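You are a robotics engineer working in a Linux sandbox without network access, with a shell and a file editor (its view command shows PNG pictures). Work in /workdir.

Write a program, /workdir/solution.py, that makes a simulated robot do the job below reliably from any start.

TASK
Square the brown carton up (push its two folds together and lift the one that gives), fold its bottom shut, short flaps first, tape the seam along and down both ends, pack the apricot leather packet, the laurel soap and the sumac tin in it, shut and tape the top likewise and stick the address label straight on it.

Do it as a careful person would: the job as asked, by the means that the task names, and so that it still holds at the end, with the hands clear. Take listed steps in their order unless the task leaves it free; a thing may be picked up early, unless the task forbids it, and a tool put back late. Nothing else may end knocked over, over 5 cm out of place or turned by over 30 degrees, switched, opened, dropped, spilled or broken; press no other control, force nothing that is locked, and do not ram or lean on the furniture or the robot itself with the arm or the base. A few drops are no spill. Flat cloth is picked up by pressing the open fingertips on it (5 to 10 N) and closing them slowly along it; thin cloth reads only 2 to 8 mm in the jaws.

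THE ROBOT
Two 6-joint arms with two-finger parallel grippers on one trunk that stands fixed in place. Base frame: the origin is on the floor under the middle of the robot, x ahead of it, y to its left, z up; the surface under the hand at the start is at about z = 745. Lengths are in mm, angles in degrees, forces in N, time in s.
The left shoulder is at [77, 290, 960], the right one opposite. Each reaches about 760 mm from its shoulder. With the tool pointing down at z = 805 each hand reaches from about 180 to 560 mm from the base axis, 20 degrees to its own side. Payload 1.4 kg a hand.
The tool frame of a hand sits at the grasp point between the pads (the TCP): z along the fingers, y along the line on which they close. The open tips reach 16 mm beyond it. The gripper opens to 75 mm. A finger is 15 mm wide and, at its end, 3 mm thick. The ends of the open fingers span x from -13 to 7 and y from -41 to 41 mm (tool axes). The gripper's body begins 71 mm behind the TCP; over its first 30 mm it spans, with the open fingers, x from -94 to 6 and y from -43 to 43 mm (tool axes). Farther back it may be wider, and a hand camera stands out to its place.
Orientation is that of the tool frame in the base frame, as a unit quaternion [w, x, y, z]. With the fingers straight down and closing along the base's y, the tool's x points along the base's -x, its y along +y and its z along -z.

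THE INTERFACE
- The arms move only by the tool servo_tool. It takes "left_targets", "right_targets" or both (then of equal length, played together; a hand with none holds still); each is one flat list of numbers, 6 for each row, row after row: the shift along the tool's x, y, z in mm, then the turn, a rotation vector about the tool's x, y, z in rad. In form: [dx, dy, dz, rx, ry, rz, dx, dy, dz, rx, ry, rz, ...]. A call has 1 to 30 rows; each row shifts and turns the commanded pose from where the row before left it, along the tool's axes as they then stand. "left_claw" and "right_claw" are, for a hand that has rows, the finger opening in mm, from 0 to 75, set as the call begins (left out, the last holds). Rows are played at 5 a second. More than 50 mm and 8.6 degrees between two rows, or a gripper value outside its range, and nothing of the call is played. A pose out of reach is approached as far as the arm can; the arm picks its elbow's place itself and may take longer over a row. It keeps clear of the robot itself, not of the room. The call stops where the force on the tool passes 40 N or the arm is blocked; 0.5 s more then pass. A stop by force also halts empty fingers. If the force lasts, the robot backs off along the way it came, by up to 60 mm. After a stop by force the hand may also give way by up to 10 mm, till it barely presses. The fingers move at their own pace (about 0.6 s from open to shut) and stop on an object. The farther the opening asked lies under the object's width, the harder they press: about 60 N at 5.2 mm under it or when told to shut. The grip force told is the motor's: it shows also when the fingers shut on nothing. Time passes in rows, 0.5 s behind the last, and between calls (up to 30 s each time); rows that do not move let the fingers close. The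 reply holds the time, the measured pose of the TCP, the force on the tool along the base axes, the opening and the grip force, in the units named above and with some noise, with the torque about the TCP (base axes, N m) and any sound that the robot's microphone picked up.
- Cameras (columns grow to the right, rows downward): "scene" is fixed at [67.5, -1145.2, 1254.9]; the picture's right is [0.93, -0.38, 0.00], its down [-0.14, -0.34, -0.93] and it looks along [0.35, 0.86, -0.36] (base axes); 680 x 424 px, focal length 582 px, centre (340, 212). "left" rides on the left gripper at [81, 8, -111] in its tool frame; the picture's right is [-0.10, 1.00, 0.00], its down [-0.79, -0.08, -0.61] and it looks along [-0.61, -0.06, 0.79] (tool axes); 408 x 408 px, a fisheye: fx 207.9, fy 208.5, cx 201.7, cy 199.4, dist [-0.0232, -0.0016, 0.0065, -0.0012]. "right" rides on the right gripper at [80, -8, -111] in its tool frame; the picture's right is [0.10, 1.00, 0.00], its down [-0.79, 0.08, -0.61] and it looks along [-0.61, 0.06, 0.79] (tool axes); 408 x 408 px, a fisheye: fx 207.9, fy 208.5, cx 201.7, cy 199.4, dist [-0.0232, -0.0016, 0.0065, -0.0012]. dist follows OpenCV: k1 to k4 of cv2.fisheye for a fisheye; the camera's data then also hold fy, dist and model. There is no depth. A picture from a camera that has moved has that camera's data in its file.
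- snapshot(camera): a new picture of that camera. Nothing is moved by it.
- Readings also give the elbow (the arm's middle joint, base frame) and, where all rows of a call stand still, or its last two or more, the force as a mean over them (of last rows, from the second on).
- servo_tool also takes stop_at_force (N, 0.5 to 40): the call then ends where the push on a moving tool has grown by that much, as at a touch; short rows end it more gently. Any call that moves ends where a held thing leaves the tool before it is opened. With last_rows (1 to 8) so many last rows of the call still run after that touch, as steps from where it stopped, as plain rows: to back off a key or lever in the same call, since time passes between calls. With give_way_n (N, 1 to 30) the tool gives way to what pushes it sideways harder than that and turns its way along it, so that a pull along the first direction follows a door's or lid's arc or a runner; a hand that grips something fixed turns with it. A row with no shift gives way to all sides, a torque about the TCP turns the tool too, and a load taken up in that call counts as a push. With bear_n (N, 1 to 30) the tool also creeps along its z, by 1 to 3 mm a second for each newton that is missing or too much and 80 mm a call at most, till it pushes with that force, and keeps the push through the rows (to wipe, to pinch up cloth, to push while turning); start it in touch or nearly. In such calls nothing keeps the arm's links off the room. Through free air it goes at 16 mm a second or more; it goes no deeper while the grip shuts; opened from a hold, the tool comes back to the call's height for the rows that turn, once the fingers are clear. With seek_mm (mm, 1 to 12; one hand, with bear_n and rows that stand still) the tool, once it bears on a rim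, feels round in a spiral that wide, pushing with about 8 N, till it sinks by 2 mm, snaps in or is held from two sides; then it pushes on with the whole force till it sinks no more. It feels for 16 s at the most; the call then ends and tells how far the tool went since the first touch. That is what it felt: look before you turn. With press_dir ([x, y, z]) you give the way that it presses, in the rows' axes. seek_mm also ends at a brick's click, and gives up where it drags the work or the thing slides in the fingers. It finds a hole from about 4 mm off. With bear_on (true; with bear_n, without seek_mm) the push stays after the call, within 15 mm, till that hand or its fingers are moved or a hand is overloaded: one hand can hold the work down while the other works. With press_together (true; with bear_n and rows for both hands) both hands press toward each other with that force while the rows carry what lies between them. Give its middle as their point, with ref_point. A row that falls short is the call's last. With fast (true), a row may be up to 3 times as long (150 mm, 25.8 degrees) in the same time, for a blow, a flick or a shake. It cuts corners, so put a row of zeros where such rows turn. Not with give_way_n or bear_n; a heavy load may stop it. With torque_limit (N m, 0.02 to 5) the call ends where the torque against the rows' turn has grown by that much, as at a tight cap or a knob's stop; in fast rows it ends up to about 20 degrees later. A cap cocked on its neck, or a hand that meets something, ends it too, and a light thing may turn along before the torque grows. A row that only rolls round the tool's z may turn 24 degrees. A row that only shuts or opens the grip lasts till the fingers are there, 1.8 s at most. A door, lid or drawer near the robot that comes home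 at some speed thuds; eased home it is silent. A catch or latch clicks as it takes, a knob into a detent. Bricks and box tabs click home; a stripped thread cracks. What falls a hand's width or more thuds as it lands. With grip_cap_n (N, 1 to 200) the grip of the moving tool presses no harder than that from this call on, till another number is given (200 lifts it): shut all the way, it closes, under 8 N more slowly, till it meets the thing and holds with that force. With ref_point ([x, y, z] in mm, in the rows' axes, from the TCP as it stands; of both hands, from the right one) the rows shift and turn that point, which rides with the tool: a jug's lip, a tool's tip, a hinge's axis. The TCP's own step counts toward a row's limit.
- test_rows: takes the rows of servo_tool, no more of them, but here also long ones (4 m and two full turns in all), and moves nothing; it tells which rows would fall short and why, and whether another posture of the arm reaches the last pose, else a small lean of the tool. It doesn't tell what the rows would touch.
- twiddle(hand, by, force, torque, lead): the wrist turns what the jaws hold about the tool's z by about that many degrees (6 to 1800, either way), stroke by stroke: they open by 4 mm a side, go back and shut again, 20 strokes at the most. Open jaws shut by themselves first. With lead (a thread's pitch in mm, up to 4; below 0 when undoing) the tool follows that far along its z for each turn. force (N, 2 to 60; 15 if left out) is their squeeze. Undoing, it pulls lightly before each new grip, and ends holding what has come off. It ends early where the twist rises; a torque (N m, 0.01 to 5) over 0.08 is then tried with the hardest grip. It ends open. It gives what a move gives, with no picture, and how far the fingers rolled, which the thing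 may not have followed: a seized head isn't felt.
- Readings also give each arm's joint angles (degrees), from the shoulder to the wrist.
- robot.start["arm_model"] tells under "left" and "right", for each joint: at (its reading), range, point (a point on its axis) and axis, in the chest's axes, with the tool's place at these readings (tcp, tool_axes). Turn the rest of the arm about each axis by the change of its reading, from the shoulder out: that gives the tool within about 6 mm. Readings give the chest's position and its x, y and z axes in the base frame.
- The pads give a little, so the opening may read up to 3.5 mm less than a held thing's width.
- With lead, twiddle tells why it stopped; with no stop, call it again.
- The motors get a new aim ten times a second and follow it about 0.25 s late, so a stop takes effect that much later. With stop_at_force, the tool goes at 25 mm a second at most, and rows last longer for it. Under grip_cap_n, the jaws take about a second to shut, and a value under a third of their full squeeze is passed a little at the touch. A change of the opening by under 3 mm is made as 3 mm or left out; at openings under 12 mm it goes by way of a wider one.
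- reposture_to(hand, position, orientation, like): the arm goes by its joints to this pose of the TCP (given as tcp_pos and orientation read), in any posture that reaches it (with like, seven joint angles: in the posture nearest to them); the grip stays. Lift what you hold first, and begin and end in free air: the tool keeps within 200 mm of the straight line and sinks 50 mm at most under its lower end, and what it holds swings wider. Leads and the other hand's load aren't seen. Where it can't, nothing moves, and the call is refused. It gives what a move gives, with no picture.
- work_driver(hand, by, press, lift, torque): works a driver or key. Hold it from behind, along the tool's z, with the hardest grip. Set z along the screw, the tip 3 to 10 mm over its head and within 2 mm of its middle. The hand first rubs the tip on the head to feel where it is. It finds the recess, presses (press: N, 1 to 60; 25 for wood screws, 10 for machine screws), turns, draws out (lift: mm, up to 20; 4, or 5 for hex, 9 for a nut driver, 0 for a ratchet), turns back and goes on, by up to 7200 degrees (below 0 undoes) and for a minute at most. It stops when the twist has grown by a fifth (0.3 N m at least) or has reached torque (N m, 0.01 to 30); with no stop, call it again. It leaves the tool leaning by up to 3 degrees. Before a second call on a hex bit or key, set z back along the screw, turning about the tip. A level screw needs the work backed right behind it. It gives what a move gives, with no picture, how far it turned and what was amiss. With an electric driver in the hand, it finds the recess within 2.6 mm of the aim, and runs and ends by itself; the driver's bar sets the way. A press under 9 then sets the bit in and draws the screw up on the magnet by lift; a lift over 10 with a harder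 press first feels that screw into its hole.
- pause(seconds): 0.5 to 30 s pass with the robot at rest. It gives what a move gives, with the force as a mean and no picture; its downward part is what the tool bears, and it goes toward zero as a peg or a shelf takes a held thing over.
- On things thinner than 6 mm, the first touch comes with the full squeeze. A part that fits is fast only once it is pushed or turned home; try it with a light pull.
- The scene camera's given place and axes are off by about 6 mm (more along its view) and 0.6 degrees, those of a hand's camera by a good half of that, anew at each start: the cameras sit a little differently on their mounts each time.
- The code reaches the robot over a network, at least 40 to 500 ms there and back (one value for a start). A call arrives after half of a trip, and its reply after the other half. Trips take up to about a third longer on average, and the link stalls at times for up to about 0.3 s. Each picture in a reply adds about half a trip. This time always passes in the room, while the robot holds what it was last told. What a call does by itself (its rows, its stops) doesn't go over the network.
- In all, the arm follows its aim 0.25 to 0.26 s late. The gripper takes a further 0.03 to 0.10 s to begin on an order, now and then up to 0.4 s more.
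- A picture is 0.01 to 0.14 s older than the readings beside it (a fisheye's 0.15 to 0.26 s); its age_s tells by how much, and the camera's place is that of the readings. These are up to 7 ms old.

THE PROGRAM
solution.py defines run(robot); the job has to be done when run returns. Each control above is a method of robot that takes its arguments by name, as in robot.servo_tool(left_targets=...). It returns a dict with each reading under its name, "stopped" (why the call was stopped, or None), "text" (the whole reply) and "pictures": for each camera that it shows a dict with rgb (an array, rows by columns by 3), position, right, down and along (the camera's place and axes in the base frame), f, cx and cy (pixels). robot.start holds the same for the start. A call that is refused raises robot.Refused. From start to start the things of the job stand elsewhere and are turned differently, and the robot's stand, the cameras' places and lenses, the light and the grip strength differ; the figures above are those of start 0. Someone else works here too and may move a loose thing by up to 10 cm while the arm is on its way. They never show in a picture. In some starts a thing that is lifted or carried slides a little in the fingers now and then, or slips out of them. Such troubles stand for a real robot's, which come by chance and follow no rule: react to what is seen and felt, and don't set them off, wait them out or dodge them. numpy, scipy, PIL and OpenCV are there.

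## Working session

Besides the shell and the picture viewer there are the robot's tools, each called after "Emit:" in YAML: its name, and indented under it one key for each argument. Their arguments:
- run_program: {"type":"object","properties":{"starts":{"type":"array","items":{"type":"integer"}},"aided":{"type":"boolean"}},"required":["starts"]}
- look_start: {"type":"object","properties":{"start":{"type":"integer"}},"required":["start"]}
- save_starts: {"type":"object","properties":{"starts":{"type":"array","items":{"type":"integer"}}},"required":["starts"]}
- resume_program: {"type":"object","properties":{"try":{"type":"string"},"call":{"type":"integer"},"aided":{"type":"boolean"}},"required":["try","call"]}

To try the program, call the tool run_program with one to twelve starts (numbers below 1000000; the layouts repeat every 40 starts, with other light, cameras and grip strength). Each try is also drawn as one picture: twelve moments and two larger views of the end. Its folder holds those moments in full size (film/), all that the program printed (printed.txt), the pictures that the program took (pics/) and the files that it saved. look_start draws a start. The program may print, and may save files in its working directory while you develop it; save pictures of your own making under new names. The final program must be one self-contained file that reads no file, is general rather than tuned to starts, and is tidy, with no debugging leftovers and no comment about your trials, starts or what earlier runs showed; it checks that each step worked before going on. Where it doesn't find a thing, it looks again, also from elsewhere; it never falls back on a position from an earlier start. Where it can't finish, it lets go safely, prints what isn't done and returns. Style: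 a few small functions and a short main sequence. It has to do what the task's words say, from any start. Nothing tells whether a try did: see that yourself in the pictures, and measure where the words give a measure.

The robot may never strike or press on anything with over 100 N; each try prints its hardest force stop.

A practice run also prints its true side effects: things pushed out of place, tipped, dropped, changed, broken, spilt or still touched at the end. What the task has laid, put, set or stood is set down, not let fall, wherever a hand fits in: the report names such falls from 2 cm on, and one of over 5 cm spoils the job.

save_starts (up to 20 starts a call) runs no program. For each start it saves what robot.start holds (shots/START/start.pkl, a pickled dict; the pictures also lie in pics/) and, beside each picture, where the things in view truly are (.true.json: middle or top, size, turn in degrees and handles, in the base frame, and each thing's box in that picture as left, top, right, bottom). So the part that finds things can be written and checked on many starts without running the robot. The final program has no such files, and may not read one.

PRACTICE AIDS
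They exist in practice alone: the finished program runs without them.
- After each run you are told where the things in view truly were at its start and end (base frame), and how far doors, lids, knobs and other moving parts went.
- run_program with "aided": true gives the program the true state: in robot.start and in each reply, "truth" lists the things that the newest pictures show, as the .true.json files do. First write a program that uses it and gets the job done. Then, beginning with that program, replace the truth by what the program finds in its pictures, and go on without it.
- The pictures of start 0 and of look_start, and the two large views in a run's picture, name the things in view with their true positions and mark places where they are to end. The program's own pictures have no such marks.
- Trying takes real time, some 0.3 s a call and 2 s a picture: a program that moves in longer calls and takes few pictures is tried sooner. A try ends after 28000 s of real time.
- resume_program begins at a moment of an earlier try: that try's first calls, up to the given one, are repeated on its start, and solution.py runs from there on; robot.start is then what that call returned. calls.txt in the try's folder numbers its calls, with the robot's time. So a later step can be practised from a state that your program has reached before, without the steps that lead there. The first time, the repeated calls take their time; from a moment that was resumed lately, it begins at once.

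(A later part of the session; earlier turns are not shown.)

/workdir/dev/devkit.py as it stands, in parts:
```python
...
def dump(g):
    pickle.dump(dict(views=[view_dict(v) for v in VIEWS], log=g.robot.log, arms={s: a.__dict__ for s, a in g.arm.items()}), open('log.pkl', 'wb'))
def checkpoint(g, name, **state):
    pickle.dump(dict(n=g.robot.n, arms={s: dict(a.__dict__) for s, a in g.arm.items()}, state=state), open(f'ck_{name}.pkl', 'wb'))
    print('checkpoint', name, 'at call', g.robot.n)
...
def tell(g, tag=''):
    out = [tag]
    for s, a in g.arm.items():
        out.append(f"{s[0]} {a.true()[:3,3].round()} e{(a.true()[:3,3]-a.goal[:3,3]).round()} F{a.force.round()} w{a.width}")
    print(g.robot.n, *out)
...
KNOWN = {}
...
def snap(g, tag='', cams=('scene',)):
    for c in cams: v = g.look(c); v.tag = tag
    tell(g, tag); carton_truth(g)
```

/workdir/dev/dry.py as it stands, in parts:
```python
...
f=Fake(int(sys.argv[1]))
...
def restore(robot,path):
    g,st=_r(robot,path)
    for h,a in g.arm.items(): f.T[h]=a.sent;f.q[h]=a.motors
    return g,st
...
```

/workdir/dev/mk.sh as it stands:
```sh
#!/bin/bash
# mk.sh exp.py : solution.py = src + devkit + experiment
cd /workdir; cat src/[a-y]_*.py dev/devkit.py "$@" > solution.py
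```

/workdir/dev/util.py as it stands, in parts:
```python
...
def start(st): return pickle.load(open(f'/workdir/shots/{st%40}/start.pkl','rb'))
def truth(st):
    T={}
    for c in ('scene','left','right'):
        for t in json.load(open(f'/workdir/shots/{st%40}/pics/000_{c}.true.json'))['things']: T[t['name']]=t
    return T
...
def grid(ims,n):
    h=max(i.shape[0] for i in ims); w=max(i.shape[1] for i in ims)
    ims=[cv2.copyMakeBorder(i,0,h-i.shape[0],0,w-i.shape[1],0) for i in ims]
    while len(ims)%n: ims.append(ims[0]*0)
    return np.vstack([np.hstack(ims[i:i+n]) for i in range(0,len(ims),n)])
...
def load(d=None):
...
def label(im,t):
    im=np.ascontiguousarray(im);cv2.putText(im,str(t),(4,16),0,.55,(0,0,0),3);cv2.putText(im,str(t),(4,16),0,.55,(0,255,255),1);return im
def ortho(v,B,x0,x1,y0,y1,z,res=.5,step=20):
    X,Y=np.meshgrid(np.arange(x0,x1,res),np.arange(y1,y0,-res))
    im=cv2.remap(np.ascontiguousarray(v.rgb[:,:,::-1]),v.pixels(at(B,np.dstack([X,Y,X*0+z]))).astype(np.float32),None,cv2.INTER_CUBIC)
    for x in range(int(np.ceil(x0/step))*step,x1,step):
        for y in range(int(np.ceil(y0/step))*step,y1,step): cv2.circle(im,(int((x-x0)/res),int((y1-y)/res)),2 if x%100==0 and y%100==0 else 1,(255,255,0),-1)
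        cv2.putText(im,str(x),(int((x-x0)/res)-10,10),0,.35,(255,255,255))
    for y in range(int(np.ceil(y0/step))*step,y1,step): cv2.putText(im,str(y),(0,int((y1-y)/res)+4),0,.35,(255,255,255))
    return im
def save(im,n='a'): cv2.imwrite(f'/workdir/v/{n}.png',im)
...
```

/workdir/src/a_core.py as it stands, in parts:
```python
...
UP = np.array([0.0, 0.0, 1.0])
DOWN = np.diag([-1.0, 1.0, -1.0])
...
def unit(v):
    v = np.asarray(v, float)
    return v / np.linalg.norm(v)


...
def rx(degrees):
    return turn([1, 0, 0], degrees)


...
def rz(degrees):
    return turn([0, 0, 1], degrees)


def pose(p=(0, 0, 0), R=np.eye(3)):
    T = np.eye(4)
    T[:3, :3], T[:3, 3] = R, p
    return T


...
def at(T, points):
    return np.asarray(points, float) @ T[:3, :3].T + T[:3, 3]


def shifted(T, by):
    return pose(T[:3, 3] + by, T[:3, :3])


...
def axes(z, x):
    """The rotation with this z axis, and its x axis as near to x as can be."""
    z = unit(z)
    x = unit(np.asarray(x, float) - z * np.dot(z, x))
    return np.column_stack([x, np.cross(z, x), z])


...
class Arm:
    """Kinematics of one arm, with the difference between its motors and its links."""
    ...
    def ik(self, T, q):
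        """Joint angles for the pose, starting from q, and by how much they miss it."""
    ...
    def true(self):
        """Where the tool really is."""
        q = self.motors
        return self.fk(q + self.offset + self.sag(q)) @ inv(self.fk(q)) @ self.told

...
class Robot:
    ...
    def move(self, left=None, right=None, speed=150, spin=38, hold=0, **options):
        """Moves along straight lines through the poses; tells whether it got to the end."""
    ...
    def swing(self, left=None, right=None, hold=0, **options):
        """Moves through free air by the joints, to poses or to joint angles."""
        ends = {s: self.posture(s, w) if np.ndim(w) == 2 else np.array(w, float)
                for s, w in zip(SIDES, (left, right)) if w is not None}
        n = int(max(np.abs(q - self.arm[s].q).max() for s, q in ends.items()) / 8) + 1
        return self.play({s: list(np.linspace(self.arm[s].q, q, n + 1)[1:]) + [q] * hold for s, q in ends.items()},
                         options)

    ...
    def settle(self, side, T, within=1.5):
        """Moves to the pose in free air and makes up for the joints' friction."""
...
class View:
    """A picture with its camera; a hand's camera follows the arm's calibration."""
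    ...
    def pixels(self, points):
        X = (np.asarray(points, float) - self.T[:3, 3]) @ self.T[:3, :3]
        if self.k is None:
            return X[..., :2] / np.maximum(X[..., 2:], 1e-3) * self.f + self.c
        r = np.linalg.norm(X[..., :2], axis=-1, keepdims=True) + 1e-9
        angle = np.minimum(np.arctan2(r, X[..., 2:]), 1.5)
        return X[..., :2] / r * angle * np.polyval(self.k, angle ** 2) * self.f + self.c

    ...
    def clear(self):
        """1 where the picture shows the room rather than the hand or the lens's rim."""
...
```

View /workdir/v/a.png

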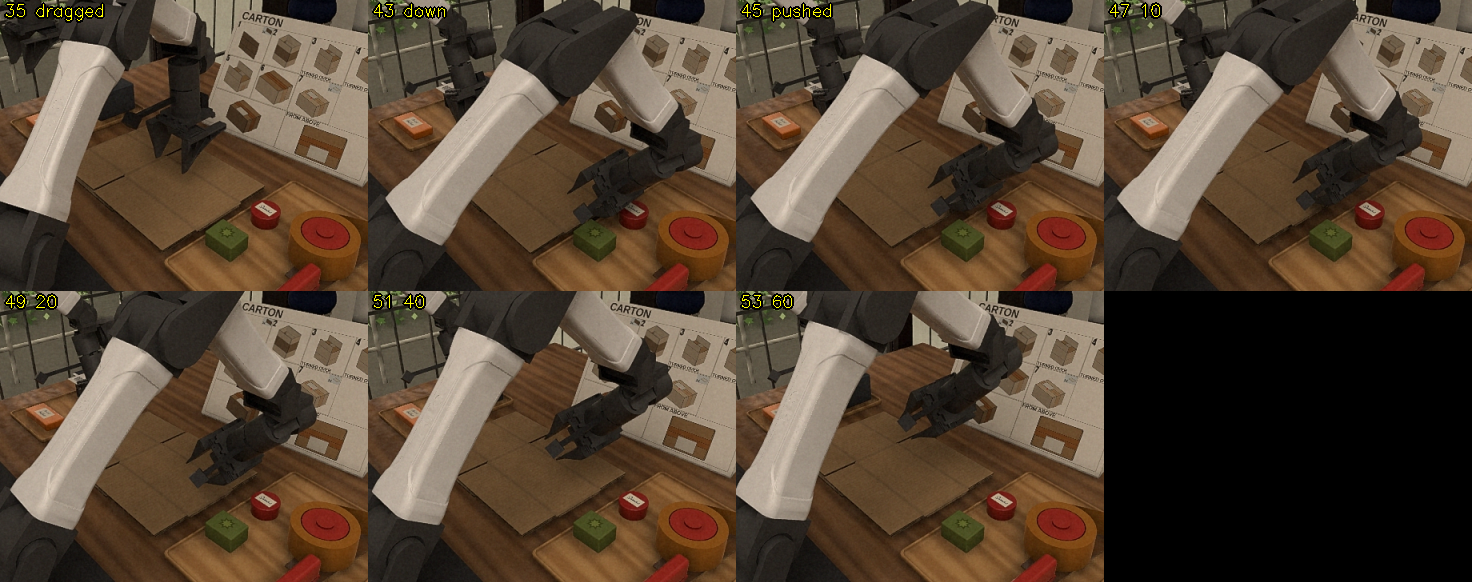

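```bash
cd /workdir; cat > dev/e7.py <<'E'
def run(robot):
    g, st = restore(robot, '/workdir/runs/008_start18/ck_survey.pkl')
    try:
        g.swing(right=[-50, 0, 100, 70, 90, 0], left=pose([400, 100, 980], DOWN))
        p = np.array([470, -60, 930.]); d = unit(p - [-26, -676, 1296]); z = unit(np.cross(d, UP))
        for w in (75, 0):
            for x in (np.cross(z, d), -d):
                g.swing(left=pose(p, axes(z, x)), left_claw=w, hold=3); print(g.arm['left'].q); snap(g)
    finally: dump(g)
E
dev/mk.sh dev/e7.py; python3 dev/dry.py 18 | grep -v '^ *$' | head -8
```

```text
Traceback (most recent call last):
  File "/workdir/dev/dry.py", line 31, in <module>
    os.chdir('/tmp'); ns['run'](f)
                      ~~~~~~~~~^^^
  File "solution", line 450, in run
  File "solution", line 209, in swing
  File "solution", line 221, in posture
Trouble: the left hand cannot reach [400. 100. 980.]
```

Emit:
resume_program:
  try: "008_start18"
  call: 25

```text
start 18: the program crashed; ended at 31 s after 0 calls; force stops 0; side effects: none; picture: runs/010_start18/film.png
truly, at the start (base frame, mm): apricot leather packet middle [364.0, 280.0, 760.0], turned -90.0 degrees; brown carton inside top [400.0, 2.0, 823.0], turned -90.0 degrees; laurel soap middle [399.0, -300.0, 766.0], turned -88.0 degrees; sumac tin middle [499.0, -301.0, 763.0], turned -92.0 degrees; address label middle [502.0, 279.0, 825.0], turned -90.0 degrees; brown carton back bottom flap middle [356.0, -148.0, 756.0], turned to 0.0 degrees (shut 90.0, open 0.0); brown carton left bottom flap middle [360.0, 37.0, 753.0], turned to 0.0 degrees (shut 90.0, open 0.0); brown carton right bottom flap middle [360.0, -183.0, 749.0], turned to -0.0 degrees (shut 90.0, open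 0.0); brown carton front bottom flap middle [356.0, 2.0, 747.0], turned to 0.0 degrees (shut 90.0, open 0.0); brown carton back wall middle [450.0, -148.0, 756.0], turned to 178.0 degrees (shut 90.0, open 0.0); brown carton left wall middle [450.0, 37.0, 753.0], turned to 2.0 degrees (shut 90.0, open 0.0); label tray middle [459.0, 279.0, 751.0], turned -90.0 degrees; brown carton left top flap middle [540.0, 37.0, 753.0], turned to 0.0 degrees (shut 90.0, open 0.0); brown carton back top flap middle [544.0, -148.0, 756.0], turned to 0.0 degrees (shut 90.0, open 0.0); brown carton right top flap middle [540.0, -183.0, 749.0], turned to -0.0 degrees (shut 90.0, open 0.0); label feeder middle [535.0, 279.0, 787.0], turned -90.0 degrees
truly, at the end (base frame, mm): brown carton middle [450.0, 2.0, 747.0], turned -90.0 degrees; apricot leather packet middle [364.0, 280.0, 760.0], turned -90.0 degrees; brown carton inside top [400.0, 2.0, 823.0], turned -90.0 degrees; laurel soap middle [399.0, -300.0, 766.0], turned -88.0 degrees; sumac tin middle [499.0, -301.0, 763.0], turned -92.0 degrees; address label middle [502.0, 279.0, 825.0], turned -90.0 degrees; brown carton back bottom flap middle [356.0, -148.0, 756.0], turned to 0.0 degrees (shut 90.0, open 0.0); brown carton right bottom flap middle [360.0, -183.0, 749.0], turned to -0.0 degrees (shut 90.0, open 0.0); brown carton back wall middle [450.0, -148.0, 756.0], turned to 178.0 degrees (shut 90.0, open 0.0); brown carton front bottom flap middle [356.0, 2.0, 747.0], turned to 0.0 degrees (shut 90.0, open 0.0); label feeder middle [535.0, 279.0, 787.0], turned -90.0 degrees; brown carton left bottom flap middle [360.0, 37.0, 753.0], turned to 0.0 degrees (shut 90.0, open 0.0); label tray middle [459.0, 279.0,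 751.0], turned -90.0 degrees; brown carton left wall middle [450.0, 37.0, 753.0], turned to 2.0 degrees (shut 90.0, open 0.0); brown carton back top flap middle [544.0, -148.0, 756.0], turned to 0.0 degrees (shut 90.0, open 0.0); brown carton right top flap middle [540.0, -183.0, 749.0], turned to -0.0 degrees (shut 90.0, open 0.0)
truly, parts that move: brown carton back bottom flap turns from 90 (shut) to 0 (open) degrees: 0 at the start, 0 to 0 on the way, 0 at the end; brown carton left bottom flap turns from 90 (shut) to 0 (open) degrees: 0 at the start, 0 to 0 on the way, 0 at the end; brown carton right bottom flap turns from 90 (shut) to 0 (open) degrees: -0 at the start, -0 to -0 on the way, -0 at the end; brown carton front bottom flap turns from 90 (shut) to 0 (open) degrees: 0 at the start, 0 to 0 on the way, 0 at the end; brown carton back wall turns from 90 (shut) to 0 (open) degrees: 178 at the start, 178 to 178 on the way, 178 at the end; brown carton left wall turns from 90 (shut) to 0 (open) degrees: 2 at the start, 2 to 2 on the way, 2 at the end; brown carton left top flap turns from 90 (shut) to 0 (open) degrees: 0 at the start, 0 to 0 on the way, 0 at the end; brown carton back top flap turns from 90 (shut) to 0 (open) degrees: 0 at the start, 0 to 0 on the way, 0 at the end
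Traceback (most recent call last):
  File "solution.py", line 450, in run
    g.swing(right=[-50, 0, 100, 70, 90, 0], left=pose([400, 100, 980], DOWN))
    ~~~~~~~^^^^^^^^^^^^^^^^^^^^^^^^^^^^^^^^^^^^^^^^^^^^^^^^^^^^^^^^^^^^^^^^^^
  File "solution.py", line 209, in swing
    ends = {s: self.posture(s, w) if np.ndim(w) == 2 else np.array(w, float)
               ~~~~~~~~~~~~^^^^^^
  File "solution.py", line 221, in posture
    raise Trouble(f"the {side} hand cannot reach {T[:3, 3].round()}")
<run_path>.Trouble: the left hand cannot reach [400. 100. 980.]
```

```bash
cd /workdir/dev; python3 - <<'E'
from util import *
V,arms,log=load();ims=[]
for i,v in enumerate(V):
    H=v.hands['left']
    B=H@pose([0,0,0],np.array([[0,1,0],[0,0,1],[1,0,0.]])) if i%2==0 else H@pose([0,0,0],np.array([[0,0,-1],[0,1,0],[1,0,0.]]))
    v.rgb=(255*(v.rgb/255.)**.55).astype(np.uint8)
    ims.append(ortho(v,B,-320,40,-140,130,0 if i%2==0 else 20,.48))
save(grid(ims,2))
E
```

```text
Traceback (most recent call last):
  File "<stdin>", line 8, in <module>
  File "/workdir/dev/util.py", line 16, in grid
    h=max(i.shape[0] for i in ims); w=max(i.shape[1] for i in ims)
ValueError: max() iterable argument is empty
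```

View /workdir/v/a.png

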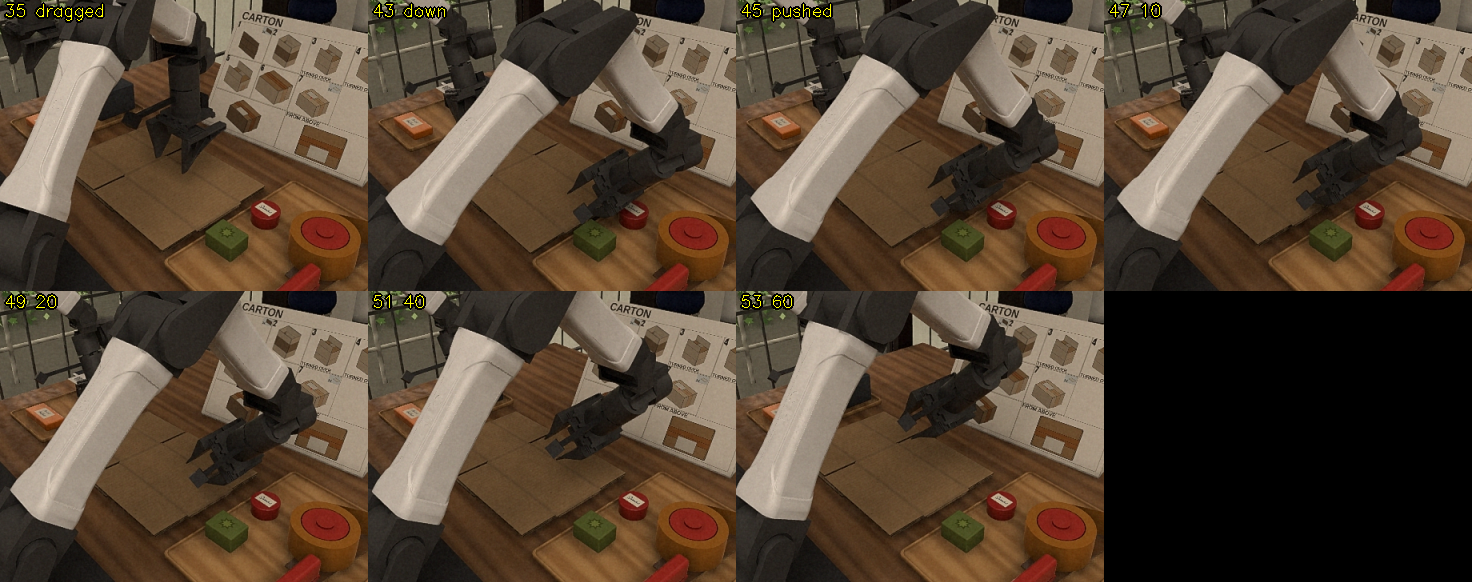

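```bash
cd /workdir; sed -i 's/pose(\[400, 100, 980\], DOWN)/pose([400, 100, 980], ry(-30) @ DOWN)/' dev/e7.py; dev/mk.sh dev/e7.py; python3 dev/dry.py 18 2>&1 | grep -v '^ *$' | cut -c1-100 | tail -8
```

```text
Traceback (most recent call last):
  File "/workdir/dev/dry.py", line 31, in <module>
    os.chdir('/tmp'); ns['run'](f)
                      ~~~~~~~~~^^^
  File "solution", line 454, in run
  File "solution", line 209, in swing
  File "solution", line 221, in posture
Trouble: the left hand cannot reach [470. -60. 930.]
```

```bash
cd /workdir; sed -i 's/for x in (np.cross(z, d), -d)/for x in (np.cross(d, z), -d)/' dev/e7.py; dev/mk.sh dev/e7.py; python3 dev/dry.py 18 2>&1 | grep -v '^ *$' | cut -c1-100 | tail -8; cd dev; python3 - <<'E'
from util import *
A=Arm(start(18),'left')
p = np.array([470, -60, 930.]); d = unit(p - [-26, -676, 1296]); z = unit(np.cross(d, UP));print(z)
for x in (np.cross(d,z),-np.cross(d,z),d,-d):
    print(x,[A.ik(pose(p,axes(z,x)),np.array([20,10,90,0,90,r*1.])) for r in (-90,90)])
E
```

```text
[ 39.6  33.5 126.7 -70.2  90.7  24.8]
28  l [470. -60. 930.] e[-0.  0.  0.] F[0. 0. 0.] w75.0 r [ 233. -507.  996.] e[-0.  0. -0.] F[-0. -
[ 36.3  45.7 125.6 -81.3  87.5 114.8]
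30  l [470. -60. 930.] e[-0.  0. -0.] F[0. 0. 0.] w75.0 r [ 233. -507.  996.] e[-0.  0. -0.] F[-0. -
[ 39.6  33.5 126.7 -70.2  90.7  24.8]
32  l [470. -60. 930.] e[-0.  0.  0.] F[0. 0. 0.] w75.0 r [ 233. -507.  996.] e[-0.  0. -0.] F[-0. -
[ 36.3  45.7 125.6 -81.3  87.5 114.8]
34  l [470. -60. 930.] e[-0.  0. -0.] F[0. 0. 0.] w75.0 r [ 233. -507.  996.] e[-0.  0. -0.] F[-0. -
[ 0.8 -0.6  0. ]
[-0.3 -0.3 -0.9] [(array([ 39.6,  33.5, 126.7, -70.2,  90.7,  24.8]), np.float64(6.991259348730836e-05)), (array([ 39.6,  33.5, 126.7, -70.2,  90.7,  24.8]), np.float64(0.001403462792860912))]
[0.3 0.3 0.9] [(array([  46.3,   52. ,  123.2,  -85.2,   97.5, -115.5]), np.float64(141.77076269952664)), (array([ 36.9,  63.2, 121.8, -85.5,  79. , 115.5]), np.float64(334.7505566790867))]
[ 0.6  0.7 -0.4] [(array([ 48.3,  38.4, 125.3, -73.8,  99.5, -65.2]), np.float64(0.03033267124268923)), (array([ 48.3,  38.4, 125.3, -73.8,  99.5, -65.2]), np.float64(0.0006026960319944323))]
[-0.6 -0.7  0.4] [(array([  53.3,   89.2,  106.8,  -85.5,  137.6, -115.5]), np.float64(508.0937113200554)), (array([ 36.3,  45.7, 125.6, -81.3,  87.5, 114.8]), np.float64(0.000124436445981129))]
```

Emit:
resume_program:
  try: "008_start18"
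  call: 25

```text
start 18: the program ran to its end; ended at 51 s after 9 calls; force stops 0; side effects: none; picture: runs/011_start18/film.png
truly, at the start (base frame, mm): apricot leather packet middle [364.0, 280.0, 760.0], turned -90.0 degrees; brown carton inside top [400.0, 2.0, 823.0], turned -90.0 degrees; laurel soap middle [399.0, -300.0, 766.0], turned -88.0 degrees; sumac tin middle [499.0, -301.0, 763.0], turned -92.0 degrees; address label middle [502.0, 279.0, 825.0], turned -90.0 degrees; brown carton back bottom flap middle [356.0, -148.0, 756.0], turned to 0.0 degrees (shut 90.0, open 0.0); brown carton left bottom flap middle [360.0, 37.0, 753.0], turned to 0.0 degrees (shut 90.0, open 0.0); brown carton right bottom flap middle [360.0, -183.0, 749.0], turned to -0.0 degrees (shut 90.0, open 0.0); brown carton front bottom flap middle [356.0, 2.0, 747.0], turned to 0.0 degrees (shut 90.0, open 0.0); brown carton back wall middle [450.0, -148.0, 756.0], turned to 178.0 degrees (shut 90.0, open 0.0); brown carton left wall middle [450.0, 37.0, 753.0], turned to 2.0 degrees (shut 90.0, open 0.0); label tray middle [459.0, 279.0, 751.0], turned -90.0 degrees; brown carton left top flap middle [540.0, 37.0, 753.0], turned to 0.0 degrees (shut 90.0, open 0.0); brown carton back top flap middle [544.0, -148.0, 756.0], turned to 0.0 degrees (shut 90.0, open 0.0); brown carton right top flap middle [540.0, -183.0, 749.0], turned to -0.0 degrees (shut 90.0, open 0.0); label feeder middle [535.0, 279.0, 787.0], turned -90.0 degrees
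truly, at the end (base frame, mm): brown carton middle [450.0, 2.0, 747.0], turned -90.0 degrees; apricot leather packet middle [364.0, 280.0, 760.0], turned -90.0 degrees; brown carton inside top [400.0, 2.0, 823.0], turned -90.0 degrees; laurel soap middle [399.0, -300.0, 766.0], turned -88.0 degrees; sumac tin middle [499.0, -301.0, 763.0], turned -92.0 degrees; address label middle [502.0, 279.0, 825.0], turned -90.0 degrees; brown carton back wall middle [450.0, -148.0, 756.0], turned to 178.0 degrees (shut 90.0, open 0.0); brown carton left wall middle [450.0, 37.0, 753.0], turned to 2.0 degrees (shut 90.0, open 0.0); brown carton front top flap middle [544.0, 2.0, 747.0], turned to 0.0 degrees (shut 90.0, open 0.0); brown carton left top flap middle [540.0, 37.0, 753.0], turned to 0.0 degrees (shut 90.0, open 0.0); brown carton back top flap middle [544.0, -148.0, 756.0], turned to 0.0 degrees (shut 90.0, open 0.0); brown carton front bottom flap middle [356.0, 2.0, 747.0], turned to 0.0 degrees (shut 90.0, open 0.0); brown carton left bottom flap middle [360.0, 37.0, 753.0], turned to 0.0 degrees (shut 90.0, open 0.0); brown carton back bottom flap middle [356.0, -148.0, 756.0], turned to 0.0 degrees (shut 90.0, open 0.0); brown carton right top flap middle [540.0, -183.0, 749.0], turned to -0.0 degrees (shut 90.0, open 0.0); brown carton right bottom flap middle [360.0, -183.0, 749.0], turned to -0.0 degrees (shut 90.0, open 0.0)
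truly, parts that move: brown carton back bottom flap turns from 90 (shut) to 0 (open) degrees: 0 at the start, 0 to 0 on the way, 0 at the end; brown carton left bottom flap turns from 90 (shut) to 0 (open) degrees: 0 at the start, 0 to 0 on the way, 0 at the end; brown carton right bottom flap turns from 90 (shut) to 0 (open) degrees: -0 at the start, -0 to -0 on the way, -0 at the end; brown carton front bottom flap turns from 90 (shut) to 0 (open) degrees: 0 at the start, 0 to 0 on the way, 0 at the end; brown carton back wall turns from 90 (shut) to 0 (open) degrees: 178 at the start, 178 to 178 on the way, 178 at the end; brown carton left wall turns from 90 (shut) to 0 (open) degrees: 2 at the start, 2 to 2 on the way, 2 at the end; brown carton left top flap turns from 90 (shut) to 0 (open) degrees: 0 at the start, 0 to 0 on the way, 0 at the end; brown carton back top flap turns from 90 (shut) to 0 (open) degrees: 0 at the start, 0 to 0 on the way, 0 at the end
[ 39.6  33.5 126.7 -70.2  90.7  24.8]
28  l [473. -60. 933.] e[3. 0. 3.] F[ 1. -1.  1.] w75.0 r [ 235. -508.  993.] e[ 2. -1. -3.] F[-0.  1. -1.] w75.0
    
[ 36.3  45.7 125.6 -81.3  87.5 114.8]
30  l [470. -60. 931.] e[-0.  0.  1.] F[ 0. -0. -0.] w75.0 r [ 235. -508.  994.] e[ 2. -2. -3.] F[ 0.  0. -1.] w75.0
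    
[ 39.6  33.5 126.7 -70.2  90.7  24.8]
32  l [470. -60. 929.] e[-0. -0. -1.] F[ 2. -1. -3.] w0.0 r [ 235. -508.  994.] e[ 2. -2. -3.] F[ 0.  0. -1.] w75.0
    
[ 36.3  45.7 125.6 -81.3  87.5 114.8]
34  l [470. -60. 931.] e[-0.  0.  1.] F[-1.  0.  1.] w0.0 r [ 235. -508.  994.] e[ 2. -2. -2.] F[ 0.  0. -1.] w75.0
```

```bash
cd /workdir/dev; python3 - <<'E'
from util import *
V,arms,log=load();ims=[]
for i,v in enumerate(V):
    H=v.hands['left']
    B=H@pose([0,0,0],np.array([[0,-1,0],[0,0,-1],[1,0,0.]])) if i%2==0 else H@pose([0,0,0],np.array([[0,0,1],[0,-1,0],[1,0,0.]]))
    v.rgb=(255*(v.rgb/255.)**.55).astype(np.uint8)
    ims.append(ortho(v,B,-320,40,-150,130,0 if i%2==0 else -20,.48))
save(grid(ims,2))
E
```

```text
(no output)
```

View /workdir/v/a.png

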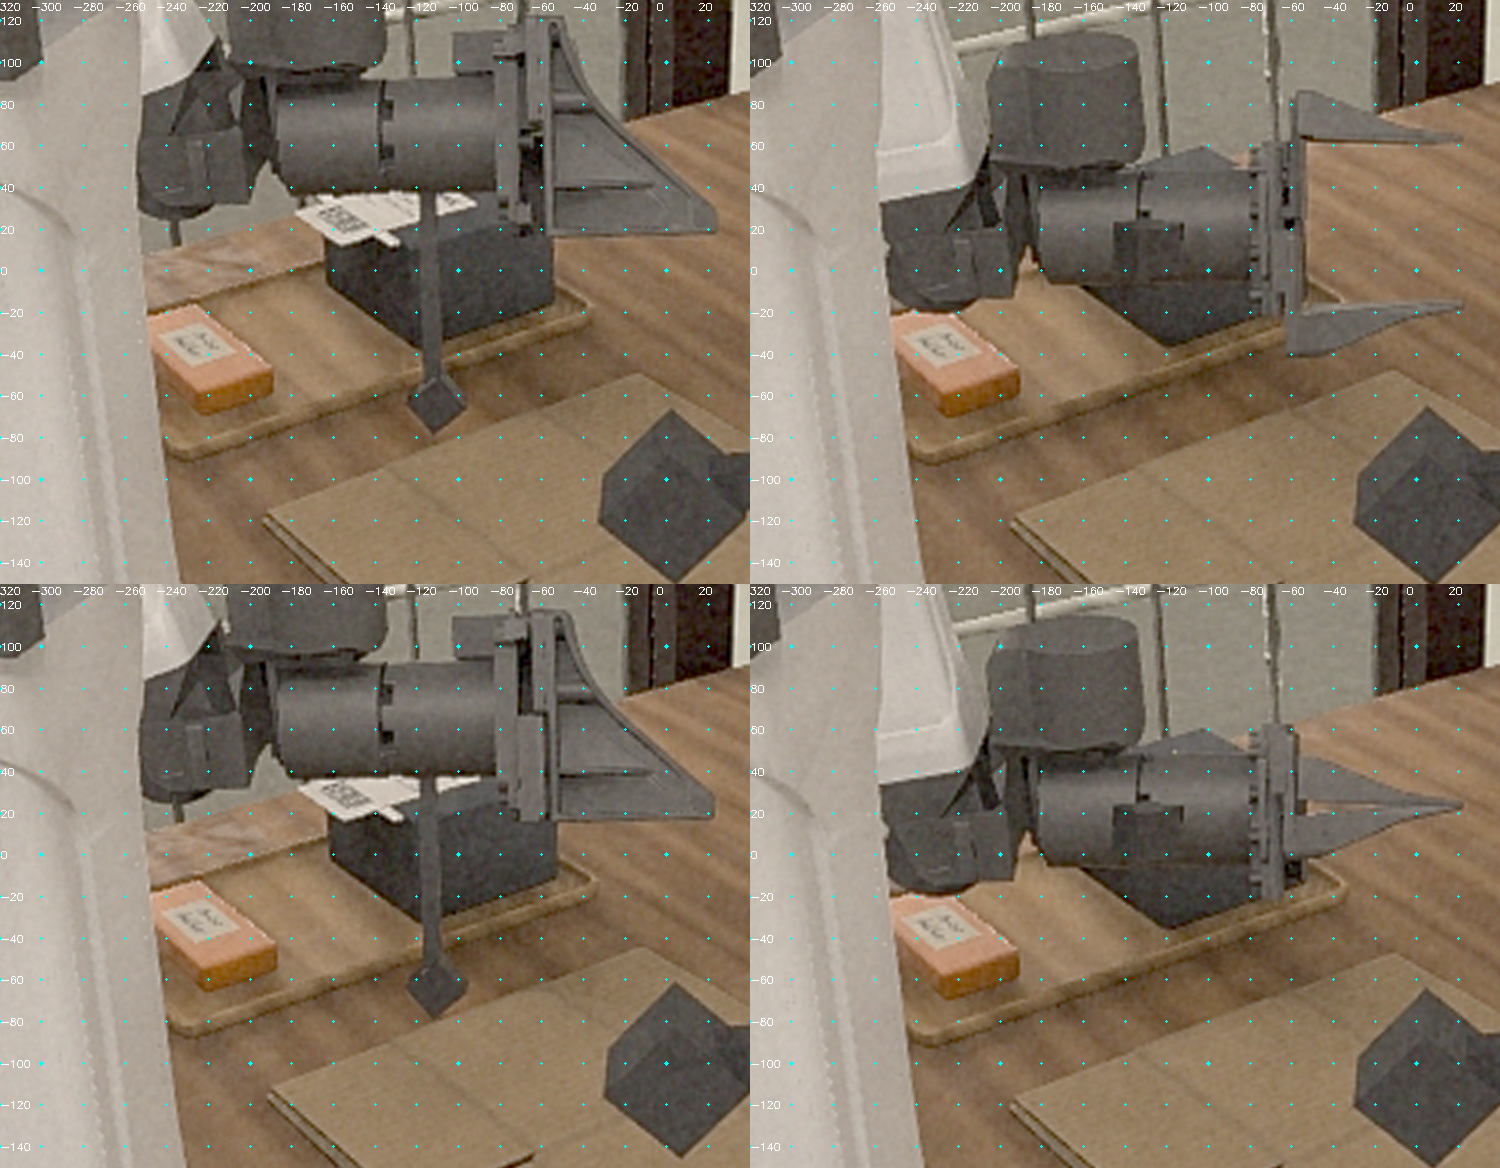

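```bash
cd /workdir
cd dev; python3 - <<'E'
from util import *
def rect(im,c,yaw,sx,sy,col,f):
    P=at(pose([c[0],c[1],0],rz(yaw)),[[sx/2,sy/2,0],[-sx/2,sy/2,0],[-sx/2,-sy/2,0],[sx/2,-sy/2,0]])
    cv2.polylines(im,[np.round([f(p) for p in P]).astype(np.int32)],True,col,1,cv2.LINE_AA)
ims=[];res=3.6
for st in (0,1,6,8,9,11,21,35,37,24,17,33,2,23,19,29):
    s=start(st);T=truth(st)
    Y,X=np.meshgrid(np.arange(720,-650,-res),np.arange(900,0,-res));P=np.dstack([X,Y,X*0+748])
    acc=np.zeros(X.shape+(3,));w=np.zeros(X.shape)+1e-9
    for c in ('scene','left','right'):
        v=View(s['pictures'][c],Arm(s,c) if c!='scene' else None);uv=v.pixels(P).astype(np.float32)
        m=cv2.remap(v.clear().astype(np.float32),uv,None,cv2.INTER_LINEAR)*(1 if c=='scene' else .01)
        acc+=cv2.remap(v.rgb[:,:,::-1].copy(),uv,None,cv2.INTER_LINEAR)*m[...,None];w+=m
    im=(acc/w[...,None]).astype(np.uint8);f=lambda p:((720-p[1])/res,(900-p[0])/res)
    t=T['brown carton inside'];B=pose(t['top'],rz(t['yaw']));rect(im,at(B,[75,50,0]),t['yaw'],370,262,(0,255,0),f)
    t=T['address label'];B=pose(t['centre'],rz(t['yaw']));rect(im,at(B,[0,33,0]),t['yaw'],120,118,(255,0,255),f);rect(im,t['centre'],t['yaw'],62,100,(255,255,255),f);rect(im,at(B,[0,-43,0]),t['yaw'],180,300,(255,0,255),f)
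    t=T['sumac tin'];B=pose(t['centre'],rz(t['yaw']));rect(im,at(B,[85,-34,0]),t['yaw'],250,340,(0,255,255),f)
    for y in (300,-300): cv2.circle(im,tuple(int(a) for a in f((60,y))),6,(0,0,255),2);cv2.circle(im,tuple(int(a) for a in f((60,y))),int(540/res),(0,0,255),1)
    ims.append(label(im,st))
save(grid(ims,4))
E
```

```text
(no output)
```

View /workdir/v/a.png

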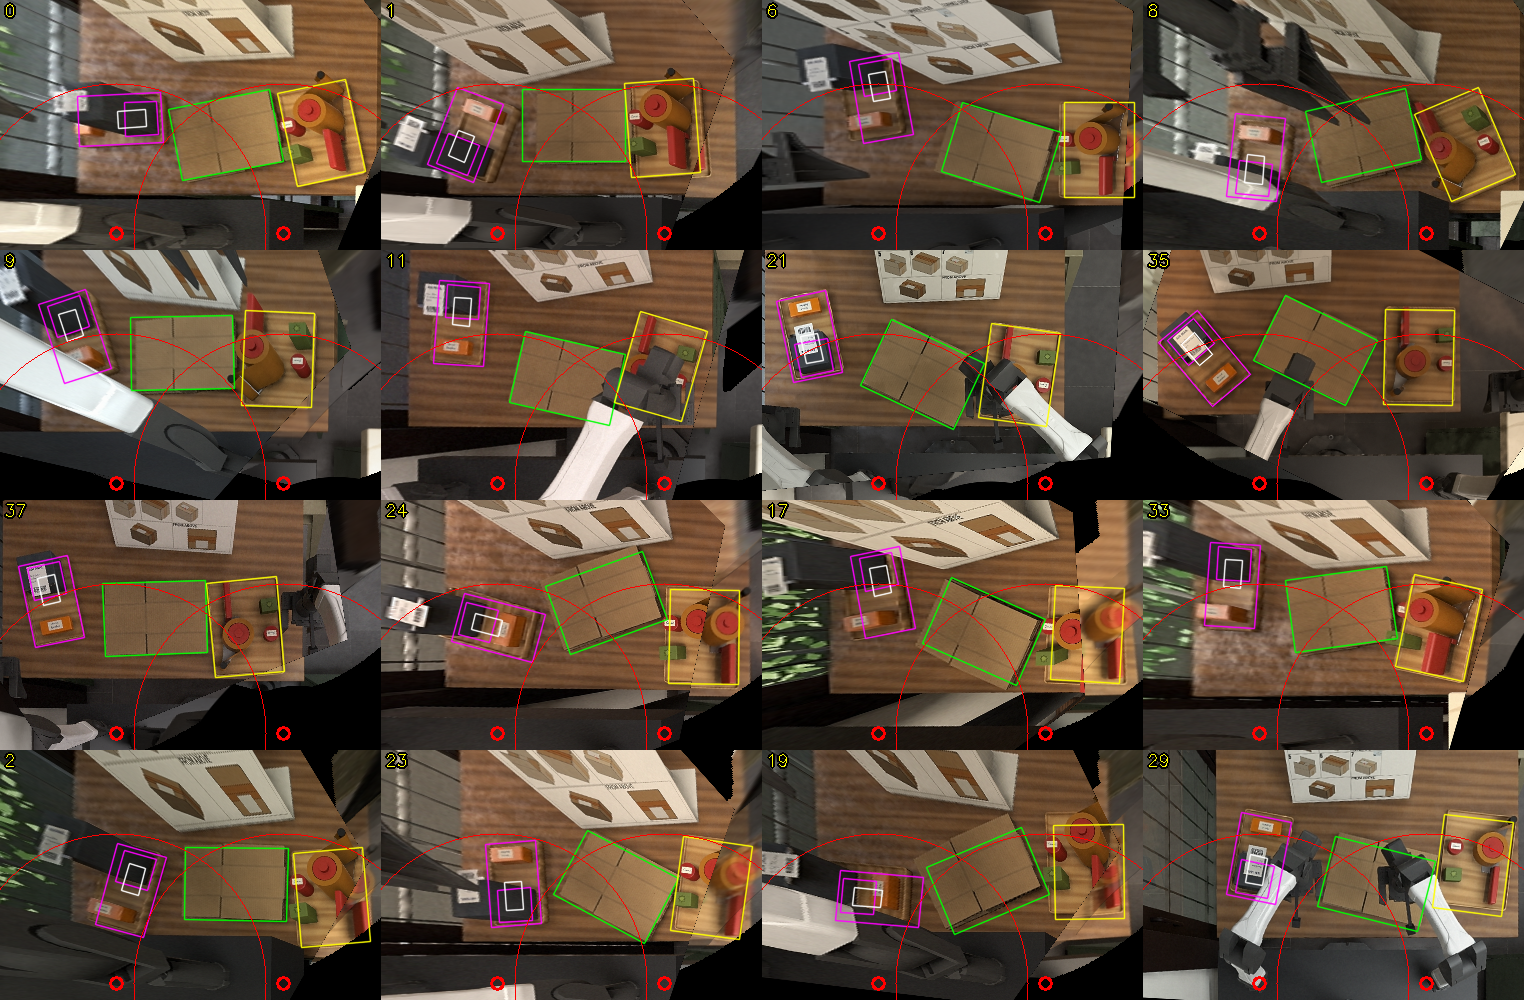

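```bash
cd /workdir; cat > dev/e6.py <<'E'
def tip(p, R, y=0.0):
    return pose(np.asarray(p, float) - R @ [-1, y, 16], R)
def run(robot):
    g, st = restore(robot, '/workdir/runs/008_start18/ck_survey.pkl')
    try:
        g.swing(left=pose([330, 280, 930], DOWN), right=tip([450, -150, 800], DOWN))
        g.settle('right', tip([450, -150, 766], DOWN))
        g.move(right=tip([450, -150, 738], DOWN), speed=50)
        g.move(right=tip([385, -115, 738], DOWN), speed=60); tell(g)
        p = g.arm['right'].true()
        g.move(right=[p, shifted(p, [0, 0, 40])]); snap(g, 'dragged')
        t = KNOWN['brown carton back wall']['centre']
        C = np.array([t[0], t[1] + 150, 745.]); print(C)
        RR = rx(25) @ DOWN
        g.move(left=tip(C + [0, 125, 60], DOWN), right=tip(C + [0, -272, 60], RR, -31), left_claw=0, right_claw=60)
        g.settle('left', tip(C + [0, 120, 15], DOWN)); g.settle('right', tip(C + [0, -270, 15], RR, -31)); tell(g)
        g.move(left=tip(C + [0, 120, -8], DOWN), right=tip(C + [0, -270, -8], RR, -31), speed=40); snap(g, 'down')
        checkpoint(g, 'folds', C=C)
        g.move(left=tip(C + [0, 108, -8], DOWN), right=tip(C + [0, -250, -6], RR, -31), speed=30); snap(g, 'pushed')
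        for th in (10, 20, 40, 60, 75, 90):
            a = np.radians(th)
            g.move(left=tip(C + [0, 108 - 150 * (1 - np.cos(a)), -8], rx(-max(0, th - 45) * .9) @ DOWN), right=tip(C + [0, -253, 150 * np.sin(a) - th / 3], rx(25 + th / 4.5) @ DOWN, -31), speed=50); snap(g, th)
        checkpoint(g, 'square', C=C)
        g.move(right=shifted(g.arm['right'].goal, [0, -50, 60]), speed=50, hold=5); snap(g, 'released')
    finally: dump(g)
E
dev/mk.sh dev/e6.py; sed -i "s/^f=Fake/ns['KNOWN'].update({'brown carton back wall':{'centre':[390,-115,756]}})\nf=Fake/" dev/dry.py; python3 dev/dry.py 18 2>&1 | grep -i 'dry\|error\|Trouble'
```

```text
(no output)
```

```bash
cd /workdir; ls; ls src dev runs
```

```text
dev
pics
runs
shots
solution.py
src
start0
v
dev:
ba0.py
ba1.py
ba2.py
base.py
cam.py
devkit.py
dry.py
e1.py
e2.py
e3.py
e4.py
e5.py
e6.py
e7.py
fit0.py
fit1.py
k.py
kin.py
mk.sh
rig0.py
t1.py
t2.py
util.py

runs:
002_start1
004_start0
005_start0
005_start6
006_start0
007_start18
008_start18
009_start18
010_start18
011_start18

src:
a_core.py
b_survey.py
```

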